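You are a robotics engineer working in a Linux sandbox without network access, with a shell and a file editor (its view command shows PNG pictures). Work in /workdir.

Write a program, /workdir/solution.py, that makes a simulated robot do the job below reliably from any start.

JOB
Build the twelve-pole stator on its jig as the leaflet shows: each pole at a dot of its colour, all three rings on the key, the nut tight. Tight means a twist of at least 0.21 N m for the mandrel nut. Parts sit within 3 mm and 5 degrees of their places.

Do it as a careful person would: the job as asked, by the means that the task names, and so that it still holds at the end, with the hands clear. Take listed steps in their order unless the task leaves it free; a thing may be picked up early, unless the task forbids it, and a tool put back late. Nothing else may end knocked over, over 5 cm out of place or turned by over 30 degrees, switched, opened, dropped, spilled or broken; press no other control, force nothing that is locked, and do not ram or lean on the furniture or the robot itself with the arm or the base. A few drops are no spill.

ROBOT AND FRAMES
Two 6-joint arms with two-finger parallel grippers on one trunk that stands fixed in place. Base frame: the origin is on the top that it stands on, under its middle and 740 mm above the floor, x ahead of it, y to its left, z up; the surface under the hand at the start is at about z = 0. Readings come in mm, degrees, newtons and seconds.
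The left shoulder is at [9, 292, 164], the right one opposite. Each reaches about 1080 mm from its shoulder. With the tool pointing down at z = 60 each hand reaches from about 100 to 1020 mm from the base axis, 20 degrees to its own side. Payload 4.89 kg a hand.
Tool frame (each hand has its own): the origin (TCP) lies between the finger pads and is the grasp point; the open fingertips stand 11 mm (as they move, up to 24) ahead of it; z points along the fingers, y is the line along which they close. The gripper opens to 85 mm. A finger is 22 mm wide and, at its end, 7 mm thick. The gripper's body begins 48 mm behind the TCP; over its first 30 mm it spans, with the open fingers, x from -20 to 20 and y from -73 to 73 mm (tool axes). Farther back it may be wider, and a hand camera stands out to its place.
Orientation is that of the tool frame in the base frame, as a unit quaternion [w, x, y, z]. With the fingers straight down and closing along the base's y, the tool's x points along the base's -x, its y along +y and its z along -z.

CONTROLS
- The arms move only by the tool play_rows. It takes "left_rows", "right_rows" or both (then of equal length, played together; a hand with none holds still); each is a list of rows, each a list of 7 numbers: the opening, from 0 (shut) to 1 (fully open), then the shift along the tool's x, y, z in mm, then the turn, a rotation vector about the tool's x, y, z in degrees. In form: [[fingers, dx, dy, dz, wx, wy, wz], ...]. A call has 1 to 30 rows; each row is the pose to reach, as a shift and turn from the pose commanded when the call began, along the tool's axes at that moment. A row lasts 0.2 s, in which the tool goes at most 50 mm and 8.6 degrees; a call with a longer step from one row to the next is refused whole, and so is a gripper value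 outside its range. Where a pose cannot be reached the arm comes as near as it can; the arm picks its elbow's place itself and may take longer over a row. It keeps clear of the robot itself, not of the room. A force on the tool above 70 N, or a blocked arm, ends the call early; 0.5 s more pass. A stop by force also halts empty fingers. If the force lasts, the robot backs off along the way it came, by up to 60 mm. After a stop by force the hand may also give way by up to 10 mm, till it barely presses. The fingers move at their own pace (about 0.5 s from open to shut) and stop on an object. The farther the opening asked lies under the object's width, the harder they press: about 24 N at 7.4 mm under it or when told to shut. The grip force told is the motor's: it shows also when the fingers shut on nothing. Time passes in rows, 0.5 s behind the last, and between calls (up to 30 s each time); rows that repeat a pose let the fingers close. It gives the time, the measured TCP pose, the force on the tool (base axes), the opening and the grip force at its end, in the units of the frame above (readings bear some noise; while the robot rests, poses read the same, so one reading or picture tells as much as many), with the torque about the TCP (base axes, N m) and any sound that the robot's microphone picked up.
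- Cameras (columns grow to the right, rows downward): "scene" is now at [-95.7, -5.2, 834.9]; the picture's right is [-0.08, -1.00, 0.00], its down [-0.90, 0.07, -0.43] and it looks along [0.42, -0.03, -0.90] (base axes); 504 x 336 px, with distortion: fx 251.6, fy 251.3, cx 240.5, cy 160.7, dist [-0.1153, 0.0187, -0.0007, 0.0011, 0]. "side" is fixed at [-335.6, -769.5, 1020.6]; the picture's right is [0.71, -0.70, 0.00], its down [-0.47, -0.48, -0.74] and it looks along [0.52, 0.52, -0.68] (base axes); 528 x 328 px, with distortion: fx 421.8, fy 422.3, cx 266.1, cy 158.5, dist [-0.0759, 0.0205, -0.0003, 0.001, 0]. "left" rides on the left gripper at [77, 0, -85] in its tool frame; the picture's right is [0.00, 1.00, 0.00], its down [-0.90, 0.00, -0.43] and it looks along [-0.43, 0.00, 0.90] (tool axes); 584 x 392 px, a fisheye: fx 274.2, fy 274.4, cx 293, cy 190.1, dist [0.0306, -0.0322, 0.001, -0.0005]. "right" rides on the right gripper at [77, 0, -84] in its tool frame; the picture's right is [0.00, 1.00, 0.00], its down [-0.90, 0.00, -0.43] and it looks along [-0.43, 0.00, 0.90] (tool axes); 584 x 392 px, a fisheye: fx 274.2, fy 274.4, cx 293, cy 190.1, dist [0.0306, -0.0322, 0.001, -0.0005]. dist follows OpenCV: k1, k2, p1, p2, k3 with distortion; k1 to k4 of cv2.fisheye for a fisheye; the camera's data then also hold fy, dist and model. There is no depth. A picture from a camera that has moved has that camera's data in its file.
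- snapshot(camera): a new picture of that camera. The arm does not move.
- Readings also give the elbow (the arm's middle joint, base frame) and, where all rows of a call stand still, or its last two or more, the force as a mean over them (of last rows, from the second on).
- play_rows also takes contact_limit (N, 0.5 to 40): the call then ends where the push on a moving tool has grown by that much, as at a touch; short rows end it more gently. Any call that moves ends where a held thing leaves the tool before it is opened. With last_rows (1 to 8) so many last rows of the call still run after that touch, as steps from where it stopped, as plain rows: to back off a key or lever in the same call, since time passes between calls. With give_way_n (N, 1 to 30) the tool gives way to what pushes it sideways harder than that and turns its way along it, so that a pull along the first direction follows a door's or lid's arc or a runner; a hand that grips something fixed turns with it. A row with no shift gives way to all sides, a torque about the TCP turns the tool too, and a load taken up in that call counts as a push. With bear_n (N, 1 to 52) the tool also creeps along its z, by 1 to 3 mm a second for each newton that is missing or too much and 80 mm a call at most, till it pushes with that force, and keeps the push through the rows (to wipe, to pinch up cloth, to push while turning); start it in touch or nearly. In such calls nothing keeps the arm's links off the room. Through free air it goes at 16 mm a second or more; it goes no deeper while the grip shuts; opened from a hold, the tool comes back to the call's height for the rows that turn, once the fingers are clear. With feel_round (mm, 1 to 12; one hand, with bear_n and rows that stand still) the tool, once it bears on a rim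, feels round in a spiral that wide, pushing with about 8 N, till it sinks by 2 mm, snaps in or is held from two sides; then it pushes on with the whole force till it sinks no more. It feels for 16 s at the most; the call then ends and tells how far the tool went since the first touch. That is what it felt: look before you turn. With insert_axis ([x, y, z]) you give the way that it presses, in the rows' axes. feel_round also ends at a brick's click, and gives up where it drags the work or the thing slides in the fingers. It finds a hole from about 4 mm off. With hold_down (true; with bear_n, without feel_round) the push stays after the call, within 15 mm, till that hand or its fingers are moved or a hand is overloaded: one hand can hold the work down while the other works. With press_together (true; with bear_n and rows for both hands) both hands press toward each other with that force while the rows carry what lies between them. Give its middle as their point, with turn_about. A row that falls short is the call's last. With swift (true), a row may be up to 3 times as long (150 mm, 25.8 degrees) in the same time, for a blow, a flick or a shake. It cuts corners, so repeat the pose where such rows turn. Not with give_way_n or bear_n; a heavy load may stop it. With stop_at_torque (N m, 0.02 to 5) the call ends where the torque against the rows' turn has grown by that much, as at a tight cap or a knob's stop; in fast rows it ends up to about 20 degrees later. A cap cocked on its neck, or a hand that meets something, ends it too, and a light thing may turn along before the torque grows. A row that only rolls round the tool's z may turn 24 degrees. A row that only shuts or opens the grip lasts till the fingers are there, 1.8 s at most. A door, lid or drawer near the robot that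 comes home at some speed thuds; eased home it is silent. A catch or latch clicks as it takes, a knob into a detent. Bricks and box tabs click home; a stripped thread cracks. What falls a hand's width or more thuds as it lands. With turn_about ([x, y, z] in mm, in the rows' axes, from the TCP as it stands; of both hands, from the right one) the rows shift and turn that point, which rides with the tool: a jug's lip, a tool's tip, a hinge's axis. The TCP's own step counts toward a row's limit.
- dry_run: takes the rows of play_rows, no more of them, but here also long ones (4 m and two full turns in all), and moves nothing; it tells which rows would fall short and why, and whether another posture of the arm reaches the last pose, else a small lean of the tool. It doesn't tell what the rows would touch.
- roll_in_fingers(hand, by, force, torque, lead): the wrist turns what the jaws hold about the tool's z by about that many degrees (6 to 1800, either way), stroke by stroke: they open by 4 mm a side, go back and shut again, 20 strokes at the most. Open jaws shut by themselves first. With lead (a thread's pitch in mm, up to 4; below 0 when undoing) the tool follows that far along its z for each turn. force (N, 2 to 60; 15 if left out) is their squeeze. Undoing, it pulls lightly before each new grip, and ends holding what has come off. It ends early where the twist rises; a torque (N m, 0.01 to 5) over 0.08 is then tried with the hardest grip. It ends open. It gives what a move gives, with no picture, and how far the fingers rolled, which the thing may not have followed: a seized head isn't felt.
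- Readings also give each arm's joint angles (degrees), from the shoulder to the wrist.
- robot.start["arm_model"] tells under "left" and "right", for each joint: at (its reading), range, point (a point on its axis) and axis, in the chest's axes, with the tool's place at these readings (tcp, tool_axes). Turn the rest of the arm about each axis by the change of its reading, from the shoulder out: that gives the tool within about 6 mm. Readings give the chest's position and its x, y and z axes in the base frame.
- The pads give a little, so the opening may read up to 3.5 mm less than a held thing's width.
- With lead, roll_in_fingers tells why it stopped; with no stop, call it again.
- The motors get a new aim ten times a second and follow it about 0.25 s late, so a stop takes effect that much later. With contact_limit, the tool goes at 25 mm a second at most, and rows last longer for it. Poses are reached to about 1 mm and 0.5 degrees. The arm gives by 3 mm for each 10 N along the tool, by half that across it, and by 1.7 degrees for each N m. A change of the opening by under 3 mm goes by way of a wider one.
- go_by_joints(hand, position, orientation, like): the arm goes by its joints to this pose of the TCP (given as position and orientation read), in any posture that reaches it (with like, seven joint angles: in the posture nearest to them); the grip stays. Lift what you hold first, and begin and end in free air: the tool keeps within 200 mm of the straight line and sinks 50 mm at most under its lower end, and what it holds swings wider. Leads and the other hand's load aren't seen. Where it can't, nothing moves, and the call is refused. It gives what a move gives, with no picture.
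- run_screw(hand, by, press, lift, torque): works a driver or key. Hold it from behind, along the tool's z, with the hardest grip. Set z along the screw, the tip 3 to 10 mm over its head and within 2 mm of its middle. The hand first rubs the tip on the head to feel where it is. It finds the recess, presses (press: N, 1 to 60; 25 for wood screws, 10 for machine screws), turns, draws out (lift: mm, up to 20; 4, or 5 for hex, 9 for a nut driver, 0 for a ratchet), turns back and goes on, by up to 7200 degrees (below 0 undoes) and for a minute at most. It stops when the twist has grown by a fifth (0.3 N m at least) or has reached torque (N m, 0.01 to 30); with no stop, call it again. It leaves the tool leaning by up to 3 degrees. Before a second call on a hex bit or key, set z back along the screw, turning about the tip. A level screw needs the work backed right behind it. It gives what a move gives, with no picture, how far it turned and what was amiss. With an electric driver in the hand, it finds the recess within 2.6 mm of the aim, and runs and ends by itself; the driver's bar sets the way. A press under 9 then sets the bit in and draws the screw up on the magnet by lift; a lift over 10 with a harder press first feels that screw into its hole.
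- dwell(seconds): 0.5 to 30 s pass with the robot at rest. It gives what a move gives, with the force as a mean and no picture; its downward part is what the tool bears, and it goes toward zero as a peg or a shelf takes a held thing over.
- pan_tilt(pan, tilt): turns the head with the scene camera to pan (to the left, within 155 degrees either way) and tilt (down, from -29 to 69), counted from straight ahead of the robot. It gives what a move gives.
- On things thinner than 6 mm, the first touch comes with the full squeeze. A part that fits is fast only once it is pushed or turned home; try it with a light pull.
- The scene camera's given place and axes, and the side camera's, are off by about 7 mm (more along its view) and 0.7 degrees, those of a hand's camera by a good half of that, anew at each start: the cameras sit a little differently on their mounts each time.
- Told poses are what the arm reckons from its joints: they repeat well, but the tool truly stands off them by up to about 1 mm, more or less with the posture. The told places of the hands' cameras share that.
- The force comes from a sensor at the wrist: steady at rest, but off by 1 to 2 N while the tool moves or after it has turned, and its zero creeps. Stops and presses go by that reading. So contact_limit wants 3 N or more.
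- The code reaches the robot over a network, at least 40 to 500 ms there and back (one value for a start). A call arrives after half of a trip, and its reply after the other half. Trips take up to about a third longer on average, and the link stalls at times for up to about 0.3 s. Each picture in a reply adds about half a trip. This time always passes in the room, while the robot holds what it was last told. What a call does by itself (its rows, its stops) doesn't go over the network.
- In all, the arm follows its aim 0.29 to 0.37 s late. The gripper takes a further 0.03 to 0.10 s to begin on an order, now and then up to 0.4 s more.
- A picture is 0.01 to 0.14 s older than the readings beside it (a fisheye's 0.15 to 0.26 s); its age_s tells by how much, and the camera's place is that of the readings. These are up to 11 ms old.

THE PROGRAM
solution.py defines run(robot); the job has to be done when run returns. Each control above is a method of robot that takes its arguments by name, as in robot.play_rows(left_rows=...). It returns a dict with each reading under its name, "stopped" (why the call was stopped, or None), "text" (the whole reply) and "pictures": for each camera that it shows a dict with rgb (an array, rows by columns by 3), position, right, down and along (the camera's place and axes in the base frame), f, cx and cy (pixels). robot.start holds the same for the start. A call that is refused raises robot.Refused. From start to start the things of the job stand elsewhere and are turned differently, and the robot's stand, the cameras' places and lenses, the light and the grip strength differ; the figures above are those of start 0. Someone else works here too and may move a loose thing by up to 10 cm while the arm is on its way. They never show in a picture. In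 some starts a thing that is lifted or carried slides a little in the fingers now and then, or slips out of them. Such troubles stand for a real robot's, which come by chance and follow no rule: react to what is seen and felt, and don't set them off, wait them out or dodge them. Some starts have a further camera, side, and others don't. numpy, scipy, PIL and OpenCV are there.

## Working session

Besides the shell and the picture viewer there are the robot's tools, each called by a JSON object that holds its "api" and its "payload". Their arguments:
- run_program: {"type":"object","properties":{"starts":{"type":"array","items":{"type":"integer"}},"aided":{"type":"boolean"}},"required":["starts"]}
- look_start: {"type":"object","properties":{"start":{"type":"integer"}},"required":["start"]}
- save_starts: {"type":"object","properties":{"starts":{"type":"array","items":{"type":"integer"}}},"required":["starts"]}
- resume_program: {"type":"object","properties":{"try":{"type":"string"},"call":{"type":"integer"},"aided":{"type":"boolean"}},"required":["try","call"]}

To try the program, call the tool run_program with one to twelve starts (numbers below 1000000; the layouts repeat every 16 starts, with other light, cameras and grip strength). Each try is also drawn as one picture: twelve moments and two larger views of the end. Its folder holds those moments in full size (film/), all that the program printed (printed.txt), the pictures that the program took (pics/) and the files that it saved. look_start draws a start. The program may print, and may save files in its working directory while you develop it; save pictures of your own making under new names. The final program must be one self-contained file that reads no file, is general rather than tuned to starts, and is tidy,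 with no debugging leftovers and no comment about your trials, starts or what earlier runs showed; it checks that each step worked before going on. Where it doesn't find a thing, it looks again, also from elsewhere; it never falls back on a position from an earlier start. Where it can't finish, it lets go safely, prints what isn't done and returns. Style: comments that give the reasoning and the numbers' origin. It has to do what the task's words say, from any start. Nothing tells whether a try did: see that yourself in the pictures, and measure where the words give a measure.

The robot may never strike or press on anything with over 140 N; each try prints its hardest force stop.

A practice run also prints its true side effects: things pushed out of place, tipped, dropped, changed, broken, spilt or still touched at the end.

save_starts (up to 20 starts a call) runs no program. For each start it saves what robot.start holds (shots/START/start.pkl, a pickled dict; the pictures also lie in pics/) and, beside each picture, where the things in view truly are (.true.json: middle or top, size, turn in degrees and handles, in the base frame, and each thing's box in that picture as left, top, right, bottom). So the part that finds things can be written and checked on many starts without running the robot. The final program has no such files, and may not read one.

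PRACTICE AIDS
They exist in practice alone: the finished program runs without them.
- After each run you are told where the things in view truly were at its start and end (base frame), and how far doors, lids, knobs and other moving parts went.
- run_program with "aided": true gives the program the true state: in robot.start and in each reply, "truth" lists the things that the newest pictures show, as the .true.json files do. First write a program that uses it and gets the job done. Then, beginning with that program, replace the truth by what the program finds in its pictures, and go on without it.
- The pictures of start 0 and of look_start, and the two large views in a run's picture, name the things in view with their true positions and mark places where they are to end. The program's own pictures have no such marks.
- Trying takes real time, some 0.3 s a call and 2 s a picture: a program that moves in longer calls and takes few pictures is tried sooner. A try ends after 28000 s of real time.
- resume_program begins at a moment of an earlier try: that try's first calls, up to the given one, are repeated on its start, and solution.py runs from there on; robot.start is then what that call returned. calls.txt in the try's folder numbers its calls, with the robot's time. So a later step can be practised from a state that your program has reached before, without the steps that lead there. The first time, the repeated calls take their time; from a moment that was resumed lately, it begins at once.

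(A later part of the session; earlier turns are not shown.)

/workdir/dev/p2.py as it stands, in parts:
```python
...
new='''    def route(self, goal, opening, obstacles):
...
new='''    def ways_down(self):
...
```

{"api": "run_program", "payload": {"starts": [160,161,162,163,164,165,166,167,168,169,170,171]}}

```text
start 160: the program ran to its end; ended at 1726 s after 1116 calls; force stops 0; side effects: none; picture: runs/045_start160/film.png
truly, at the start (base frame, mm): slotted hub middle [316.0, 361.0, 10.0], turned -127.0 degrees; red pole middle [299.0, -254.0, 25.0], turned 178.0 degrees; yellow pole middle [292.0, 254.0, 25.0], turned -150.0 degrees; blue pole middle [266.0, 155.0, 25.0], turned -82.0 degrees; red pole middle [131.0, -134.0, 21.0], turned -60.0 degrees; yellow pole middle [283.0, 92.0, 21.0], turned 84.0 degrees; blue pole middle [256.0, -309.0, 25.0], turned -157.0 degrees; red pole middle [126.0, -55.0, 21.0], turned -47.0 degrees; yellow pole middle [307.0, 205.0, 25.0], turned 180.0 degrees; blue pole middle [299.0, -429.0, 21.0], turned 113.0 degrees; red pole middle [94.0, 266.0, 21.0], turned -90.0 degrees; yellow pole middle [175.0, -268.0, 21.0], turned -118.0 degrees; blue pole middle [312.0, -200.0, 25.0], turned 8.0 degrees; locking flange middle [419.0, -71.0, 9.0], turned -124.0 degrees; star ring middle [428.0, -178.0, 5.0], turned -104.0 degrees; terminal ring middle [491.0, -301.0, 9.0], turned 168.0 degrees
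truly, at the end (base frame, mm): slotted hub middle [275.0, -30.0, 28.0], turned 90.0 degrees; red pole middle [238.0, -40.0, 31.0], turned -166.0 degrees; yellow pole middle [247.0, -57.0, 31.0], turned -137.0 degrees; blue pole middle [265.0, -68.0, 31.0], turned -104.0 degrees; red pole middle [313.0, -20.0, 31.0], turned 14.0 degrees; yellow pole middle [248.0, -3.0, 31.0], turned 136.0 degrees; blue pole middle [237.0, -20.0, 31.0], turned 165.0 degrees; red pole middle [285.0, -68.0, 31.0], turned -74.0 degrees; yellow pole middle [303.0, -3.0, 31.0], turned 45.0 degrees; blue pole middle [285.0, 8.0, 31.0], turned 74.0 degrees; red pole middle [265.0, 8.0, 31.0], turned 105.0 degrees; yellow pole middle [303.0, -58.0, 31.0], turned -45.0 degrees; blue pole middle [313.0, -40.0, 31.0], turned -15.0 degrees; locking flange middle [275.0, -30.0, 47.0], turned 90.0 degrees; star ring middle [275.0, -30.0, 59.0], turned 90.0 degrees; terminal ring middle [275.0, -30.0, 73.0], turned 90.0 degrees
The stator is built and its nut is tight.

start 161: the program ran to its end; ended at 1878 s after 1101 calls; force stops 0; side effects: none; picture: runs/045_start161/film.png
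truly, at the start (base frame, mm): slotted hub middle [378.0, 34.0, 10.0], turned 32.0 degrees; red pole middle [333.0, -302.0, 25.0], turned -178.0 degrees; yellow pole middle [351.0, 270.0, 25.0], turned 174.0 degrees; blue pole middle [276.0, 215.0, 25.0], turned 174.0 degrees; red pole middle [213.0, -95.0, 22.0], turned 64.0 degrees; yellow pole middle [174.0, -13.0, 21.0], turned 109.0 degrees; blue pole middle [174.0, -253.0, 21.0], turned 129.0 degrees; red pole middle [131.0, 154.0, 21.0], turned -151.0 degrees; yellow pole middle [367.0, 211.0, 25.0], turned 114.0 degrees; blue pole middle [353.0, -341.0, 25.0], turned -87.0 degrees; red pole middle [53.0, 104.0, 21.0], turned -125.0 degrees; yellow pole middle [286.0, -295.0, 25.0], turned 88.0 degrees; blue pole middle [346.0, -218.0, 25.0], turned -123.0 degrees; locking flange middle [459.0, 190.0, 9.0], turned -11.0 degrees; star ring middle [374.0, -77.0, 5.0], turned 84.0 degrees; terminal ring middle [458.0, -195.0, 9.0], turned -126.0 degrees
truly, at the end (base frame, mm): slotted hub middle [275.0, -30.0, 28.0], turned 90.0 degrees; red pole middle [237.0, -40.0, 31.0], turned -167.0 degrees; yellow pole middle [248.0, -58.0, 31.0], turned -134.0 degrees; blue pole middle [237.0, -20.0, 31.0], turned 167.0 degrees; red pole middle [265.0, 8.0, 31.0], turned 105.0 degrees; yellow pole middle [303.0, -2.0, 31.0], turned 45.0 degrees; blue pole middle [285.0, 8.0, 31.0], turned 76.0 degrees; red pole middle [285.0, -68.0, 31.0], turned -77.0 degrees; yellow pole middle [247.0, -3.0, 31.0], turned 136.0 degrees; blue pole middle [313.0, -40.0, 31.0], turned -15.0 degrees; red pole middle [313.0, -20.0, 31.0], turned 14.0 degrees; yellow pole middle [302.0, -58.0, 31.0], turned -46.0 degrees; blue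 pole middle [265.0, -68.0, 31.0], turned -104.0 degrees; locking flange middle [275.0, -30.0, 47.0], turned 91.0 degrees; star ring middle [275.0, -30.0, 59.0], turned 90.0 degrees; terminal ring middle [275.0, -30.0, 73.0], turned 90.0 degrees
The stator is built and its nut is tight.

start 162: the program ran to its end; ended at 2102 s after 1236 calls; force stops 0; side effects: none; picture: runs/045_start162/film.png
truly, at the start (base frame, mm): slotted hub middle [351.0, 36.0, 10.0], turned 39.0 degrees; red pole middle [257.0, -265.0, 25.0], turned 180.0 degrees; yellow pole middle [163.0, 337.0, 21.0], turned 24.0 degrees; blue pole middle [190.0, 236.0, 25.0], turned -125.0 degrees; red pole middle [154.0, -109.0, 21.0], turned 82.0 degrees; yellow pole middle [249.0, 128.0, 25.0], turned -126.0 degrees; blue pole middle [78.0, -177.0, 21.0], turned -149.0 degrees; red pole middle [197.0, 136.0, 25.0], turned -179.0 degrees; yellow pole middle [249.0, 224.0, 25.0], turned 14.0 degrees; blue pole middle [257.0, -327.0, 25.0], turned 180.0 degrees; red pole middle [-19.0, 230.0, 21.0], turned -94.0 degrees; yellow pole middle [54.0, -250.0, 21.0], turned -56.0 degrees; blue pole middle [302.0, -78.0, 21.0], turned -2.0 degrees; locking flange middle [365.0, 244.0, 9.0], turned 5.0 degrees; star ring middle [391.0, -102.0, 5.0], turned -157.0 degrees; terminal ring middle [380.0, -242.0, 9.0], turned 103.0 degrees
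truly, at the end (base frame, mm): slotted hub middle [225.0, -30.0, 28.0], turned 90.0 degrees; red pole middle [188.0, -40.0, 31.0], turned -165.0 degrees; yellow pole middle [253.0, -2.0, 31.0], turned 46.0 degrees; blue pole middle [215.0, -67.0, 31.0], turned -105.0 degrees; red pole middle [215.0, 8.0, 31.0], turned 106.0 degrees; yellow pole middle [198.0, -57.0, 31.0], turned -134.0 degrees; blue pole middle [263.0, -40.0, 31.0], turned -15.0 degrees; red pole middle [263.0, -20.0, 31.0], turned 16.0 degrees; yellow pole middle [253.0, -58.0, 31.0], turned -44.0 degrees; blue pole middle [188.0, -20.0, 31.0], turned 165.0 degrees; red pole middle [235.0, -68.0, 31.0], turned -75.0 degrees; yellow pole middle [198.0, -2.0, 31.0], turned 135.0 degrees; blue pole middle [235.0, 8.0, 31.0], turned 75.0 degrees; locking flange middle [225.0, -30.0, 47.0], turned 90.0 degrees; star ring middle [225.0, -30.0, 59.0], turned 90.0 degrees; terminal ring middle [225.0, -30.0, 73.0], turned 90.0 degrees
hub: stopped in row 9 (left hand): the held thing left the tool
The stator is built and its nut is tight.

start 163: the program ran to its end; ended at 3123 s after 1782 calls; force stops 0; side effects: none; picture: runs/045_start163/film.png
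truly, at the start (base frame, mm): slotted hub middle [385.0, -37.0, 10.0], turned 43.0 degrees; red pole middle [307.0, -265.0, 25.0], turned 180.0 degrees; yellow pole middle [316.0, 296.0, 25.0], turned 105.0 degrees; blue pole middle [256.0, 211.0, 25.0], turned -157.0 degrees; red pole middle [157.0, -153.0, 21.0], turned 38.0 degrees; yellow pole middle [338.0, 153.0, 25.0], turned 175.0 degrees; blue pole middle [107.0, -249.0, 21.0], turned -154.0 degrees; red pole middle [132.0, 110.0, 21.0], turned 97.0 degrees; yellow pole middle [344.0, 215.0, 25.0], turned 175.0 degrees; blue pole middle [342.0, -439.0, 21.0], turned -156.0 degrees; red pole middle [155.0, 211.0, 21.0], turned -144.0 degrees; yellow pole middle [75.0, -181.0, 21.0], turned 148.0 degrees; blue pole middle [281.0, -181.0, 25.0], turned 2.0 degrees; locking flange middle [459.0, 257.0, 9.0], turned 71.0 degrees; star ring middle [434.0, -195.0, 5.0], turned 61.0 degrees; terminal ring middle [414.0, -300.0, 9.0], turned 106.0 degrees
truly, at the end (base frame, mm): slotted hub middle [275.0, -30.0, 28.0], turned 89.0 degrees; red pole middle [238.0, -40.0, 31.0], turned -165.0 degrees; yellow pole middle [303.0, -3.0, 31.0], turned 45.0 degrees; blue pole middle [265.0, -68.0, 31.0], turned -104.0 degrees; red pole middle [313.0, -20.0, 31.0], turned 15.0 degrees; yellow pole middle [248.0, -2.0, 31.0], turned 135.0 degrees; blue pole middle [238.0, -20.0, 31.0], turned 165.0 degrees; red pole middle [265.0, 8.0, 31.0], turned 105.0 degrees; yellow pole middle [247.0, -57.0, 31.0], turned -135.0 degrees; blue pole middle [285.0, 8.0, 31.0], turned 75.0 degrees; red pole middle [285.0, -68.0, 31.0], turned -75.0 degrees; yellow pole middle [303.0, -58.0, 31.0], turned -44.0 degrees; blue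 pole middle [313.0, -40.0, 31.0], turned -14.0 degrees; locking flange middle [275.0, -30.0, 47.0], turned 89.0 degrees; star ring middle [275.0, -30.0, 59.0], turned 90.0 degrees; terminal ring middle [275.0, -30.0, 73.0], turned 90.0 degrees
red: stopped in row 9 (left hand): the held thing left the tool
red: stopped in row 9 (left hand): the held thing left the tool
red: a finger met something
red: a finger met something
red: a finger met something
red: there is no good grip on it
red: a finger met something
red: a finger met something
red: a finger met something
red: there is no good grip on it
red: a finger met something
red: a finger met something
red: a finger met something
red: there is no good grip on it
yellow: it has slid in the fingers
yellow: it has slid in the fingers
The stator is built and its nut is tight.

start 164: the program ran to its end; ended at 2781 s after 1630 calls; force stops 0; side effects: none; picture: runs/045_start164/film.png
truly, at the start (base frame, mm): slotted hub middle [402.0, -102.0, 10.0], turned -56.0 degrees; red pole middle [318.0, -213.0, 25.0], turned 172.0 degrees; yellow pole middle [298.0, 245.0, 25.0], turned 14.0 degrees; blue pole middle [66.0, 55.0, 21.0], turned 150.0 degrees; red pole middle [67.0, -78.0, 21.0], turned 180.0 degrees; yellow pole middle [194.0, -77.0, 21.0], turned 92.0 degrees; blue pole middle [229.0, -298.0, 25.0], turned -149.0 degrees; red pole middle [180.0, 65.0, 21.0], turned 91.0 degrees; yellow pole middle [246.0, 215.0, 25.0], turned 134.0 degrees; blue pole middle [292.0, -338.0, 25.0], turned -147.0 degrees; red pole middle [233.0, 276.0, 25.0], turned 177.0 degrees; yellow pole middle [233.0, -227.0, 25.0], turned -48.0 degrees; blue pole middle [306.0, -113.0, 22.0], turned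 122.0 degrees; locking flange middle [417.0, 191.0, 9.0], turned -45.0 degrees; star ring middle [390.0, -196.0, 5.0], turned -89.0 degrees; terminal ring middle [420.0, -275.0, 9.0], turned 105.0 degrees
truly, at the end (base frame, mm): slotted hub middle [275.0, -30.0, 28.0], turned 90.0 degrees; red pole middle [313.0, -20.0, 31.0], turned 15.0 degrees; yellow pole middle [303.0, -58.0, 31.0], turned -45.0 degrees; blue pole middle [238.0, -20.0, 31.0], turned 165.0 degrees; red pole middle [237.0, -40.0, 31.0], turned -164.0 degrees; yellow pole middle [248.0, -2.0, 31.0], turned 135.0 degrees; blue pole middle [265.0, -68.0, 31.0], turned -105.0 degrees; red pole middle [266.0, 8.0, 31.0], turned 104.0 degrees; yellow pole middle [303.0, -3.0, 31.0], turned 45.0 degrees; blue pole middle [313.0, -40.0, 31.0], turned -15.0 degrees; red pole middle [285.0, -68.0, 31.0], turned -75.0 degrees; yellow pole middle [247.0, -58.0, 31.0], turned -135.0 degrees; blue pole middle [285.0, 8.0, 31.0], turned 76.0 degrees; locking flange middle [275.0, -30.0, 47.0], turned 91.0 degrees; star ring middle [275.0, -30.0, 59.0], turned 90.0 degrees; terminal ring middle [275.0, -30.0, 73.0], turned 90.0 degrees
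red: stopped in row 13 (right hand): the held thing left the tool
red: a finger met something
red: a finger met something
red: a finger met something
red: there is no good grip on it
red: it is not where it was
red: it has slid in the fingers
red: it has slid in the fingers
blue: it is not where it was
blue: stopped in row 16 (right hand): the held thing left the tool
The stator is built and its nut is tight.

start 165: the program ran to its end; ended at 1998 s after 1171 calls; force stops 0; side effects: none; picture: runs/045_start165/film.png
truly, at the start (base frame, mm): slotted hub middle [449.0, 155.0, 10.0], turned -5.0 degrees; red pole middle [387.0, -217.0, 21.0], turned 61.0 degrees; yellow pole middle [242.0, 366.0, 21.0], turned -130.0 degrees; blue pole middle [154.0, 111.0, 21.0], turned 77.0 degrees; red pole middle [257.0, -243.0, 25.0], turned -129.0 degrees; yellow pole middle [307.0, 143.0, 25.0], turned 180.0 degrees; blue pole middle [367.0, -330.0, 21.0], turned -124.0 degrees; red pole middle [337.0, 63.0, 21.0], turned 20.0 degrees; yellow pole middle [321.0, 190.0, 25.0], turned 103.0 degrees; blue pole middle [276.0, -425.0, 21.0], turned 139.0 degrees; red pole middle [261.0, 247.0, 25.0], turned 13.0 degrees; yellow pole middle [247.0, -305.0, 25.0], turned 146.0 degrees; blue pole middle [307.0, -203.0, 25.0], turned -180.0 degrees; locking flange middle [410.0, 260.0, 9.0], turned -72.0 degrees; star ring middle [370.0, -75.0, 5.0], turned -10.0 degrees; terminal ring middle [456.0, -299.0, 9.0], turned 7.0 degrees
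truly, at the end (base frame, mm): slotted hub middle [275.0, -30.0, 28.0], turned 90.0 degrees; red pole middle [265.0, 8.0, 31.0], turned 104.0 degrees; yellow pole middle [248.0, -58.0, 31.0], turned -135.0 degrees; blue pole middle [285.0, 8.0, 31.0], turned 75.0 degrees; red pole middle [238.0, -40.0, 31.0], turned -165.0 degrees; yellow pole middle [303.0, -2.0, 31.0], turned 45.0 degrees; blue pole middle [313.0, -40.0, 31.0], turned -15.0 degrees; red pole middle [286.0, -68.0, 31.0], turned -75.0 degrees; yellow pole middle [248.0, -3.0, 31.0], turned 135.0 degrees; blue pole middle [238.0, -20.0, 31.0], turned 166.0 degrees; red pole middle [313.0, -20.0, 31.0], turned 15.0 degrees; yellow pole middle [303.0, -57.0, 31.0], turned -45.0 degrees; blue pole middle [265.0, -68.0, 31.0], turned -104.0 degrees; locking flange middle [275.0, -30.0, 47.0], turned 90.0 degrees; star ring middle [275.0, -30.0, 59.0], turned 90.0 degrees; terminal ring middle [275.0, -30.0, 73.0], turned 90.0 degrees
red: stopped in row 1 (left hand): the held thing left the tool
The stator is built and its nut is tight.

start 166: the program ran to its end; ended at 2358 s after 1268 calls; force stops 0; side effects: none; picture: runs/045_start166/film.png
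truly, at the start (base frame, mm): slotted hub middle [427.0, 29.0, 10.0], turned 147.0 degrees; red pole middle [307.0, -265.0, 25.0], turned 180.0 degrees; yellow pole middle [391.0, 329.0, 22.0], turned -157.0 degrees; blue pole middle [312.0, 229.0, 25.0], turned 89.0 degrees; red pole middle [172.0, -40.0, 21.0], turned -87.0 degrees; yellow pole middle [325.0, 84.0, 21.0], turned -131.0 degrees; blue pole middle [142.0, -219.0, 21.0], turned 128.0 degrees; red pole middle [148.0, 14.0, 21.0], turned -178.0 degrees; yellow pole middle [356.0, 214.0, 25.0], turned 164.0 degrees; blue pole middle [297.0, -312.0, 25.0], turned 42.0 degrees; red pole middle [45.0, 150.0, 21.0], turned -100.0 degrees; yellow pole middle [239.0, -265.0, 25.0], turned 180.0 degrees; blue pole middle [397.0, -71.0, 21.0], turned 4.0 degrees; locking flange middle [475.0, -75.0, 9.0], turned 96.0 degrees; star ring middle [449.0, -161.0, 5.0], turned -157.0 degrees; terminal ring middle [421.0, -283.0, 9.0], turned 118.0 degrees
truly, at the end (base frame, mm): slotted hub middle [275.0, -30.0, 28.0], turned 91.0 degrees; red pole middle [265.0, 8.0, 31.0], turned 105.0 degrees; yellow pole middle [248.0, -58.0, 31.0], turned -134.0 degrees; blue pole middle [265.0, -67.0, 31.0], turned -106.0 degrees; red pole middle [285.0, -68.0, 31.0], turned -75.0 degrees; yellow pole middle [302.0, -2.0, 31.0], turned 45.0 degrees; blue pole middle [237.0, -20.0, 31.0], turned 165.0 degrees; red pole middle [238.0, -40.0, 31.0], turned -165.0 degrees; yellow pole middle [247.0, -2.0, 31.0], turned 134.0 degrees; blue pole middle [285.0, 8.0, 31.0], turned 75.0 degrees; red pole middle [313.0, -20.0, 31.0], turned 15.0 degrees; yellow pole middle [303.0, -58.0, 31.0], turned -46.0 degrees; blue pole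 middle [313.0, -40.0, 31.0], turned -15.0 degrees; locking flange middle [275.0, -30.0, 47.0], turned 90.0 degrees; star ring middle [275.0, -30.0, 59.0], turned 90.0 degrees; terminal ring middle [275.0, -30.0, 73.0], turned 90.0 degrees
yellow: stopped in row 2 (left hand): the held thing left the tool
blue: stopped in row 13 (left hand): the held thing left the tool
terminal ring: it has slid in the fingers
The stator is built and its nut is tight.

start 167: the program ran to its end; ended at 1853 s after 1141 calls; force stops 0; side effects: none; picture: runs/045_start167/film.png
truly, at the start (base frame, mm): slotted hub middle [481.0, 298.0, 10.0], turned 85.0 degrees; red pole middle [329.0, -288.0, 25.0], turned -72.0 degrees; yellow pole middle [371.0, 363.0, 21.0], turned 121.0 degrees; blue pole middle [55.0, 175.0, 21.0], turned -149.0 degrees; red pole middle [268.0, -201.0, 25.0], turned 164.0 degrees; yellow pole middle [324.0, 120.0, 25.0], turned -115.0 degrees; blue pole middle [235.0, -321.0, 25.0], turned 164.0 degrees; red pole middle [135.0, 83.0, 21.0], turned 99.0 degrees; yellow pole middle [311.0, 216.0, 25.0], turned 46.0 degrees; blue pole middle [315.0, -355.0, 25.0], turned 135.0 degrees; red pole middle [245.0, 375.0, 21.0], turned 37.0 degrees; yellow pole middle [255.0, -243.0, 25.0], turned -123.0 degrees; blue pole middle [361.0, -204.0, 25.0], turned -158.0 degrees; locking flange middle [406.0, -16.0, 9.0], turned -78.0 degrees; star ring middle [462.0, -131.0, 5.0], turned 41.0 degrees; terminal ring middle [458.0, -249.0, 9.0], turned -68.0 degrees
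truly, at the end (base frame, mm): slotted hub middle [275.0, -30.0, 28.0], turned 90.0 degrees; red pole middle [285.0, -68.0, 31.0], turned -77.0 degrees; yellow pole middle [303.0, -58.0, 31.0], turned -45.0 degrees; blue pole middle [265.0, -68.0, 31.0], turned -105.0 degrees; red pole middle [237.0, -40.0, 31.0], turned -165.0 degrees; yellow pole middle [247.0, -57.0, 31.0], turned -135.0 degrees; blue pole middle [312.0, -40.0, 31.0], turned -15.0 degrees; red pole middle [265.0, 8.0, 31.0], turned 105.0 degrees; yellow pole middle [247.0, -2.0, 31.0], turned 136.0 degrees; blue pole middle [285.0, 8.0, 31.0], turned 75.0 degrees; red pole middle [313.0, -20.0, 31.0], turned 15.0 degrees; yellow pole middle [303.0, -3.0, 31.0], turned 43.0 degrees; blue pole middle [237.0, -20.0, 31.0], turned 165.0 degrees; locking flange middle [275.0, -30.0, 47.0], turned 89.0 degrees; star ring middle [275.0, -30.0, 59.0], turned 90.0 degrees; terminal ring middle [275.0, -30.0, 73.0], turned 90.0 degrees
red: it is not where it was
yellow: it has slid in the fingers
The stator is built and its nut is tight.

start 168: the program ran to its end; ended at 1890 s after 1011 calls; force stops 0; side effects: none; picture: runs/045_start168/film.png
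truly, at the start (base frame, mm): slotted hub middle [122.0, 53.0, 10.0], turned 8.0 degrees; red pole middle [307.0, -215.0, 25.0], turned -180.0 degrees; yellow pole middle [330.0, 340.0, 25.0], turned 177.0 degrees; blue pole middle [233.0, 289.0, 25.0], turned -71.0 degrees; red pole middle [239.0, -153.0, 25.0], turned -180.0 degrees; yellow pole middle [398.0, 6.0, 21.0], turned 78.0 degrees; blue pole middle [67.0, -259.0, 21.0], turned -81.0 degrees; red pole middle [170.0, 140.0, 21.0], turned 30.0 degrees; yellow pole middle [342.0, 281.0, 25.0], turned -117.0 degrees; blue pole middle [272.0, -291.0, 25.0], turned -156.0 degrees; red pole middle [83.0, 168.0, 21.0], turned 162.0 degrees; yellow pole middle [119.0, -216.0, 21.0], turned 55.0 degrees; blue pole middle [282.0, -174.0, 25.0], turned 179.0 degrees; locking flange middle [506.0, 249.0, 9.0], turned 87.0 degrees; star ring middle [420.0, -133.0, 5.0], turned -76.0 degrees; terminal ring middle [452.0, -235.0, 9.0], turned 58.0 degrees
truly, at the end (base frame, mm): slotted hub middle [275.0, 20.0, 28.0], turned 90.0 degrees; red pole middle [265.0, 58.0, 31.0], turned 105.0 degrees; yellow pole middle [303.0, 48.0, 31.0], turned 45.0 degrees; blue pole middle [265.0, -17.0, 31.0], turned -107.0 degrees; red pole middle [285.0, -18.0, 31.0], turned -75.0 degrees; yellow pole middle [247.0, 48.0, 31.0], turned 136.0 degrees; blue pole middle [313.0, 10.0, 31.0], turned -15.0 degrees; red pole middle [312.0, 30.0, 31.0], turned 15.0 degrees; yellow pole middle [248.0, -7.0, 31.0], turned -135.0 degrees; blue pole middle [285.0, 58.0, 31.0], turned 75.0 degrees; red pole middle [237.0, 10.0, 31.0], turned -166.0 degrees; yellow pole middle [303.0, -7.0, 31.0], turned -45.0 degrees; blue pole middle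 [238.0, 30.0, 31.0], turned 165.0 degrees; locking flange middle [275.0, 20.0, 47.0], turned 90.0 degrees; star ring middle [275.0, 20.0, 59.0], turned 90.0 degrees; terminal ring middle [275.0, 20.0, 73.0], turned 90.0 degrees
The stator is built and its nut is tight.

start 169: the program ran to its end; ended at 2012 s after 1295 calls; force stops 0; side effects: none; picture: runs/045_start169/film.png
truly, at the start (base frame, mm): slotted hub middle [393.0, 3.0, 10.0], turned 145.0 degrees; red pole middle [289.0, -253.0, 25.0], turned -65.0 degrees; yellow pole middle [371.0, 338.0, 21.0], turned 65.0 degrees; blue pole middle [310.0, 178.0, 25.0], turned 67.0 degrees; red pole middle [180.0, -167.0, 22.0], turned -56.0 degrees; yellow pole middle [417.0, 127.0, 25.0], turned -165.0 degrees; blue pole middle [68.0, -285.0, 21.0], turned 131.0 degrees; red pole middle [351.0, 110.0, 25.0], turned -165.0 degrees; yellow pole middle [401.0, 187.0, 25.0], turned -165.0 degrees; blue pole middle [271.0, -324.0, 25.0], turned -130.0 degrees; red pole middle [124.0, 318.0, 21.0], turned -96.0 degrees; yellow pole middle [122.0, -255.0, 21.0], turned 11.0 degrees; blue pole middle [307.0, -203.0, 25.0], turned 180.0 degrees; locking flange middle [159.0, 220.0, 9.0], turned 7.0 degrees; star ring middle [450.0, -108.0, 5.0], turned -147.0 degrees; terminal ring middle [477.0, -249.0, 9.0], turned 108.0 degrees
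truly, at the end (base frame, mm): slotted hub middle [275.0, -30.0, 28.0], turned 90.0 degrees; red pole middle [313.0, -20.0, 31.0], turned 15.0 degrees; yellow pole middle [302.0, -58.0, 31.0], turned -47.0 degrees; blue pole middle [285.0, 8.0, 31.0], turned 76.0 degrees; red pole middle [285.0, -68.0, 31.0], turned -76.0 degrees; yellow pole middle [247.0, -57.0, 31.0], turned -135.0 degrees; blue pole middle [265.0, -68.0, 31.0], turned -104.0 degrees; red pole middle [237.0, -40.0, 31.0], turned -166.0 degrees; yellow pole middle [247.0, -3.0, 31.0], turned 137.0 degrees; blue pole middle [312.0, -40.0, 31.0], turned -16.0 degrees; red pole middle [265.0, 8.0, 31.0], turned 105.0 degrees; yellow pole middle [302.0, -2.0, 31.0], turned 45.0 degrees; blue pole middle [237.0, -20.0, 31.0], turned 166.0 degrees; locking flange middle [275.0, -30.0, 47.0], turned 89.0 degrees; star ring middle [275.0, -30.0, 59.0], turned 90.0 degrees; terminal ring middle [275.0, -30.0, 73.0], turned 90.0 degrees
hub: stopped in row 8 (left hand): the held thing left the tool
The stator is built and its nut is tight.

start 170: the program ran to its end; ended at 1788 s after 1063 calls; force stops 0; side effects: none; picture: runs/045_start170/film.png
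truly, at the start (base frame, mm): slotted hub middle [133.0, 37.0, 10.0], turned -128.0 degrees; red pole middle [257.0, -232.0, 25.0], turned 154.0 degrees; yellow pole middle [364.0, 340.0, 25.0], turned -163.0 degrees; blue pole middle [318.0, 261.0, 25.0], turned -163.0 degrees; red pole middle [199.0, -145.0, 25.0], turned 167.0 degrees; yellow pole middle [337.0, 86.0, 21.0], turned 53.0 degrees; blue pole middle [356.0, -417.0, 21.0], turned 85.0 degrees; red pole middle [357.0, 157.0, 21.0], turned 2.0 degrees; yellow pole middle [383.0, 281.0, 25.0], turned -163.0 degrees; blue pole middle [417.0, -370.0, 21.0], turned -170.0 degrees; red pole middle [173.0, 219.0, 21.0], turned 131.0 degrees; yellow pole middle [185.0, -206.0, 25.0], turned 167.0 degrees; blue pole middle [249.0, -175.0, 25.0], turned 139.0 degrees; locking flange middle [420.0, 29.0, 9.0], turned 7.0 degrees; star ring middle [459.0, -133.0, 5.0], turned -55.0 degrees; terminal ring middle [559.0, -205.0, 9.0], turned 24.0 degrees
truly, at the end (base frame, mm): slotted hub middle [275.0, 20.0, 28.0], turned 90.0 degrees; red pole middle [237.0, 10.0, 31.0], turned -165.0 degrees; yellow pole middle [248.0, -7.0, 31.0], turned -135.0 degrees; blue pole middle [265.0, -18.0, 31.0], turned -105.0 degrees; red pole middle [285.0, -18.0, 31.0], turned -76.0 degrees; yellow pole middle [303.0, 47.0, 31.0], turned 45.0 degrees; blue pole middle [313.0, 10.0, 31.0], turned -13.0 degrees; red pole middle [313.0, 30.0, 31.0], turned 15.0 degrees; yellow pole middle [303.0, -8.0, 31.0], turned -46.0 degrees; blue pole middle [285.0, 57.0, 31.0], turned 75.0 degrees; red pole middle [265.0, 58.0, 31.0], turned 106.0 degrees; yellow pole middle [247.0, 47.0, 31.0], turned 136.0 degrees; blue pole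 middle [238.0, 30.0, 31.0], turned 165.0 degrees; locking flange middle [275.0, 20.0, 47.0], turned 90.0 degrees; star ring middle [275.0, 20.0, 59.0], turned 90.0 degrees; terminal ring middle [275.0, 20.0, 73.0], turned 90.0 degrees
The stator is built and its nut is tight.

start 171: the program ran to its end; ended at 1719 s after 1088 calls; force stops 0; side effects: none; picture: runs/045_start171/film.png
truly, at the start (base frame, mm): slotted hub middle [424.0, 235.0, 10.0], turned 105.0 degrees; red pole middle [196.0, -220.0, 25.0], turned 173.0 degrees; yellow pole middle [299.0, 286.0, 25.0], turned -180.0 degrees; blue pole middle [57.0, 85.0, 21.0], turned 62.0 degrees; red pole middle [175.0, -157.0, 25.0], turned -86.0 degrees; yellow pole middle [299.0, 147.0, 25.0], turned 5.0 degrees; blue pole middle [262.0, -360.0, 21.0], turned -53.0 degrees; red pole middle [130.0, -65.0, 21.0], turned -62.0 degrees; yellow pole middle [316.0, 214.0, 25.0], turned 24.0 degrees; blue pole middle [428.0, -357.0, 21.0], turned 1.0 degrees; red pole middle [210.0, 300.0, 25.0], turned -83.0 degrees; yellow pole middle [148.0, -214.0, 25.0], turned 50.0 degrees; blue pole middle [338.0, -256.0, 21.0], turned -159.0 degrees; locking flange middle [404.0, 83.0, 9.0], turned 93.0 degrees; star ring middle [456.0, -74.0, 5.0], turned 174.0 degrees; terminal ring middle [447.0, -282.0, 9.0], turned -178.0 degrees
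truly, at the end (base frame, mm): slotted hub middle [275.0, -30.0, 28.0], turned 90.0 degrees; red pole middle [265.0, 8.0, 31.0], turned 105.0 degrees; yellow pole middle [247.0, -57.0, 31.0], turned -135.0 degrees; blue pole middle [264.0, -68.0, 31.0], turned -106.0 degrees; red pole middle [237.0, -40.0, 31.0], turned -165.0 degrees; yellow pole middle [302.0, -2.0, 31.0], turned 46.0 degrees; blue pole middle [312.0, -40.0, 31.0], turned -16.0 degrees; red pole middle [285.0, -68.0, 31.0], turned -75.0 degrees; yellow pole middle [302.0, -58.0, 31.0], turned -46.0 degrees; blue pole middle [285.0, 8.0, 31.0], turned 75.0 degrees; red pole middle [313.0, -20.0, 31.0], turned 15.0 degrees; yellow pole middle [247.0, -2.0, 31.0], turned 135.0 degrees; blue pole middle [237.0, -20.0, 31.0], turned 165.0 degrees; locking flange middle [275.0, -30.0, 47.0], turned 90.0 degrees; star ring middle [275.0, -30.0, 59.0], turned 90.0 degrees; terminal ring middle [275.0, -30.0, 73.0], turned 90.0 degrees
The stator is built and its nut is tight.
```

```bash
cd /workdir && python3 - <<'E'
import glob
from PIL import Image, ImageDraw
W=Image.new('RGB',(1440,1080))
for i,d in enumerate(sorted(glob.glob('runs/045_*'))):
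    f=max(glob.glob(d+'/pics/*.png'),key=lambda f:int(f.split('/')[-1].split('_')[0]))
    m=Image.open(f).convert('RGB').crop((183,30,403,250)).resize((360,360),Image.LANCZOS)
    ImageDraw.Draw(m).text((4,4),d[-3:],fill=(255,255,0)); W.paste(m,(i%4*360,i//4*360))
W.save('/tmp/end.png')
E
cmp solution.py runs/045_start171/solution.py && echo "same as tested"; grep -n "open(\|pickle\|truth\|[^.]log(" solution.py; grep -n "^import\|^from" solution.py; for k in "left the tool" "has slid" "finger met"; do echo "$k: $(cat runs/045_*/printed.txt | grep -c "$k") in $(grep -l "$k" runs/045_*/printed.txt | wc -l) tries"; done
```

```text
same as tested
13:import functools
14:import itertools
16:import cv2
17:import numpy as np
18:from scipy import fft, ndimage
19:from scipy.optimize import least_squares
20:from scipy.spatial.transform import Rotation
left the tool: 9 in 6 tries
has slid: 6 in 4 tries
finger met: 12 in 2 tries
```

View /tmp/end.png

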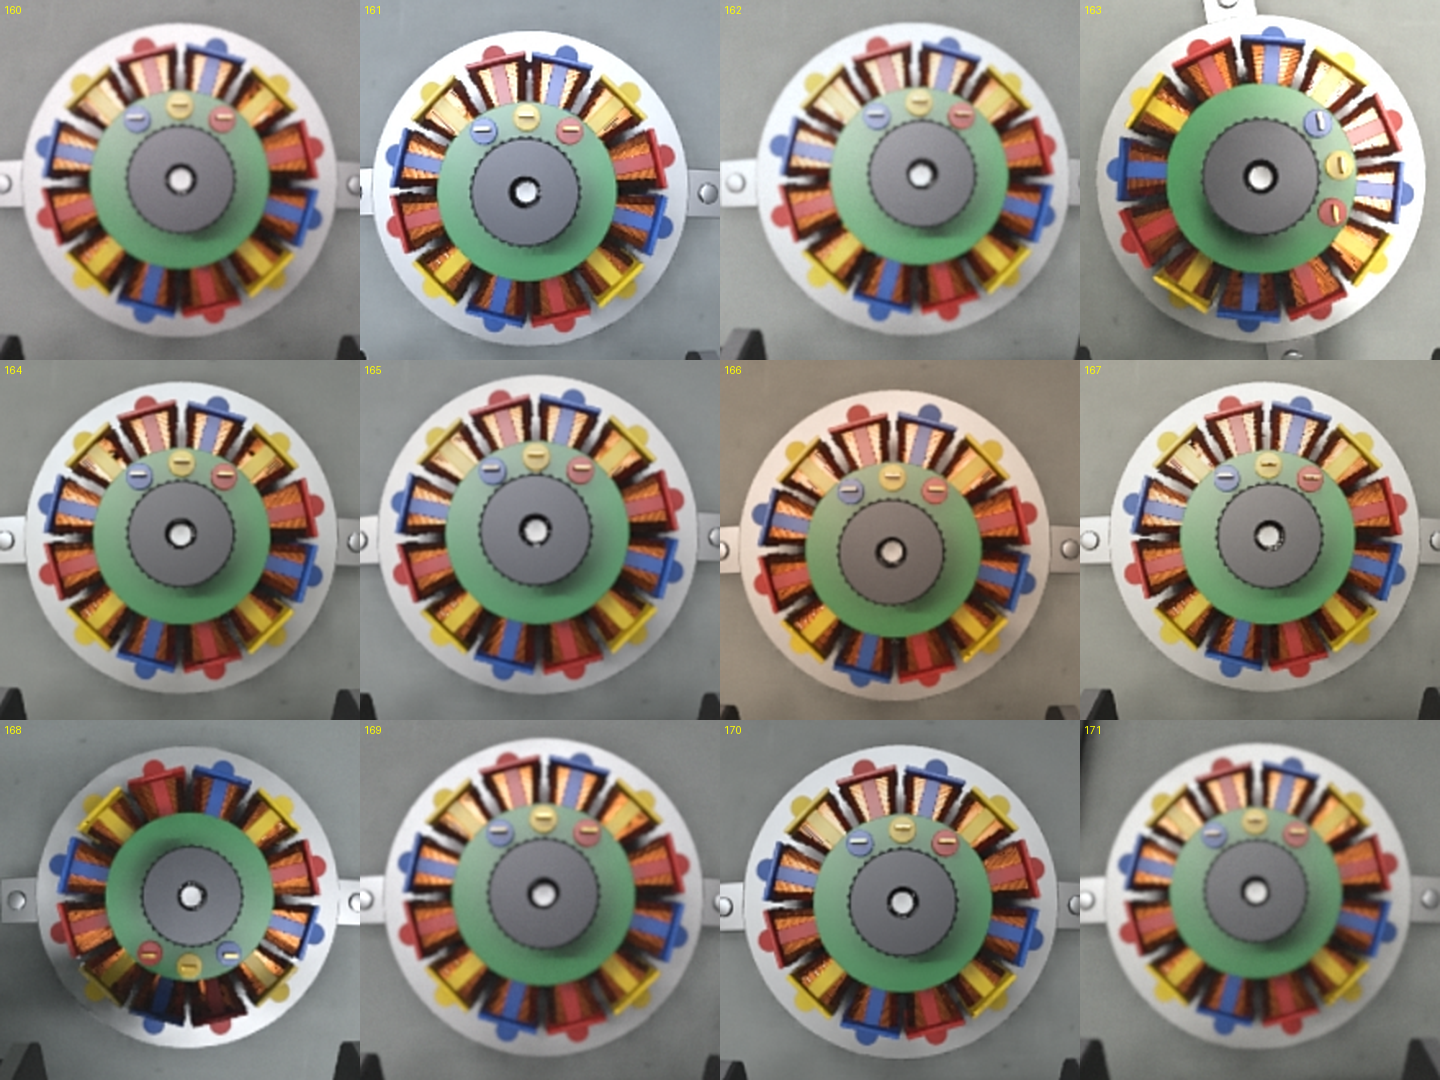

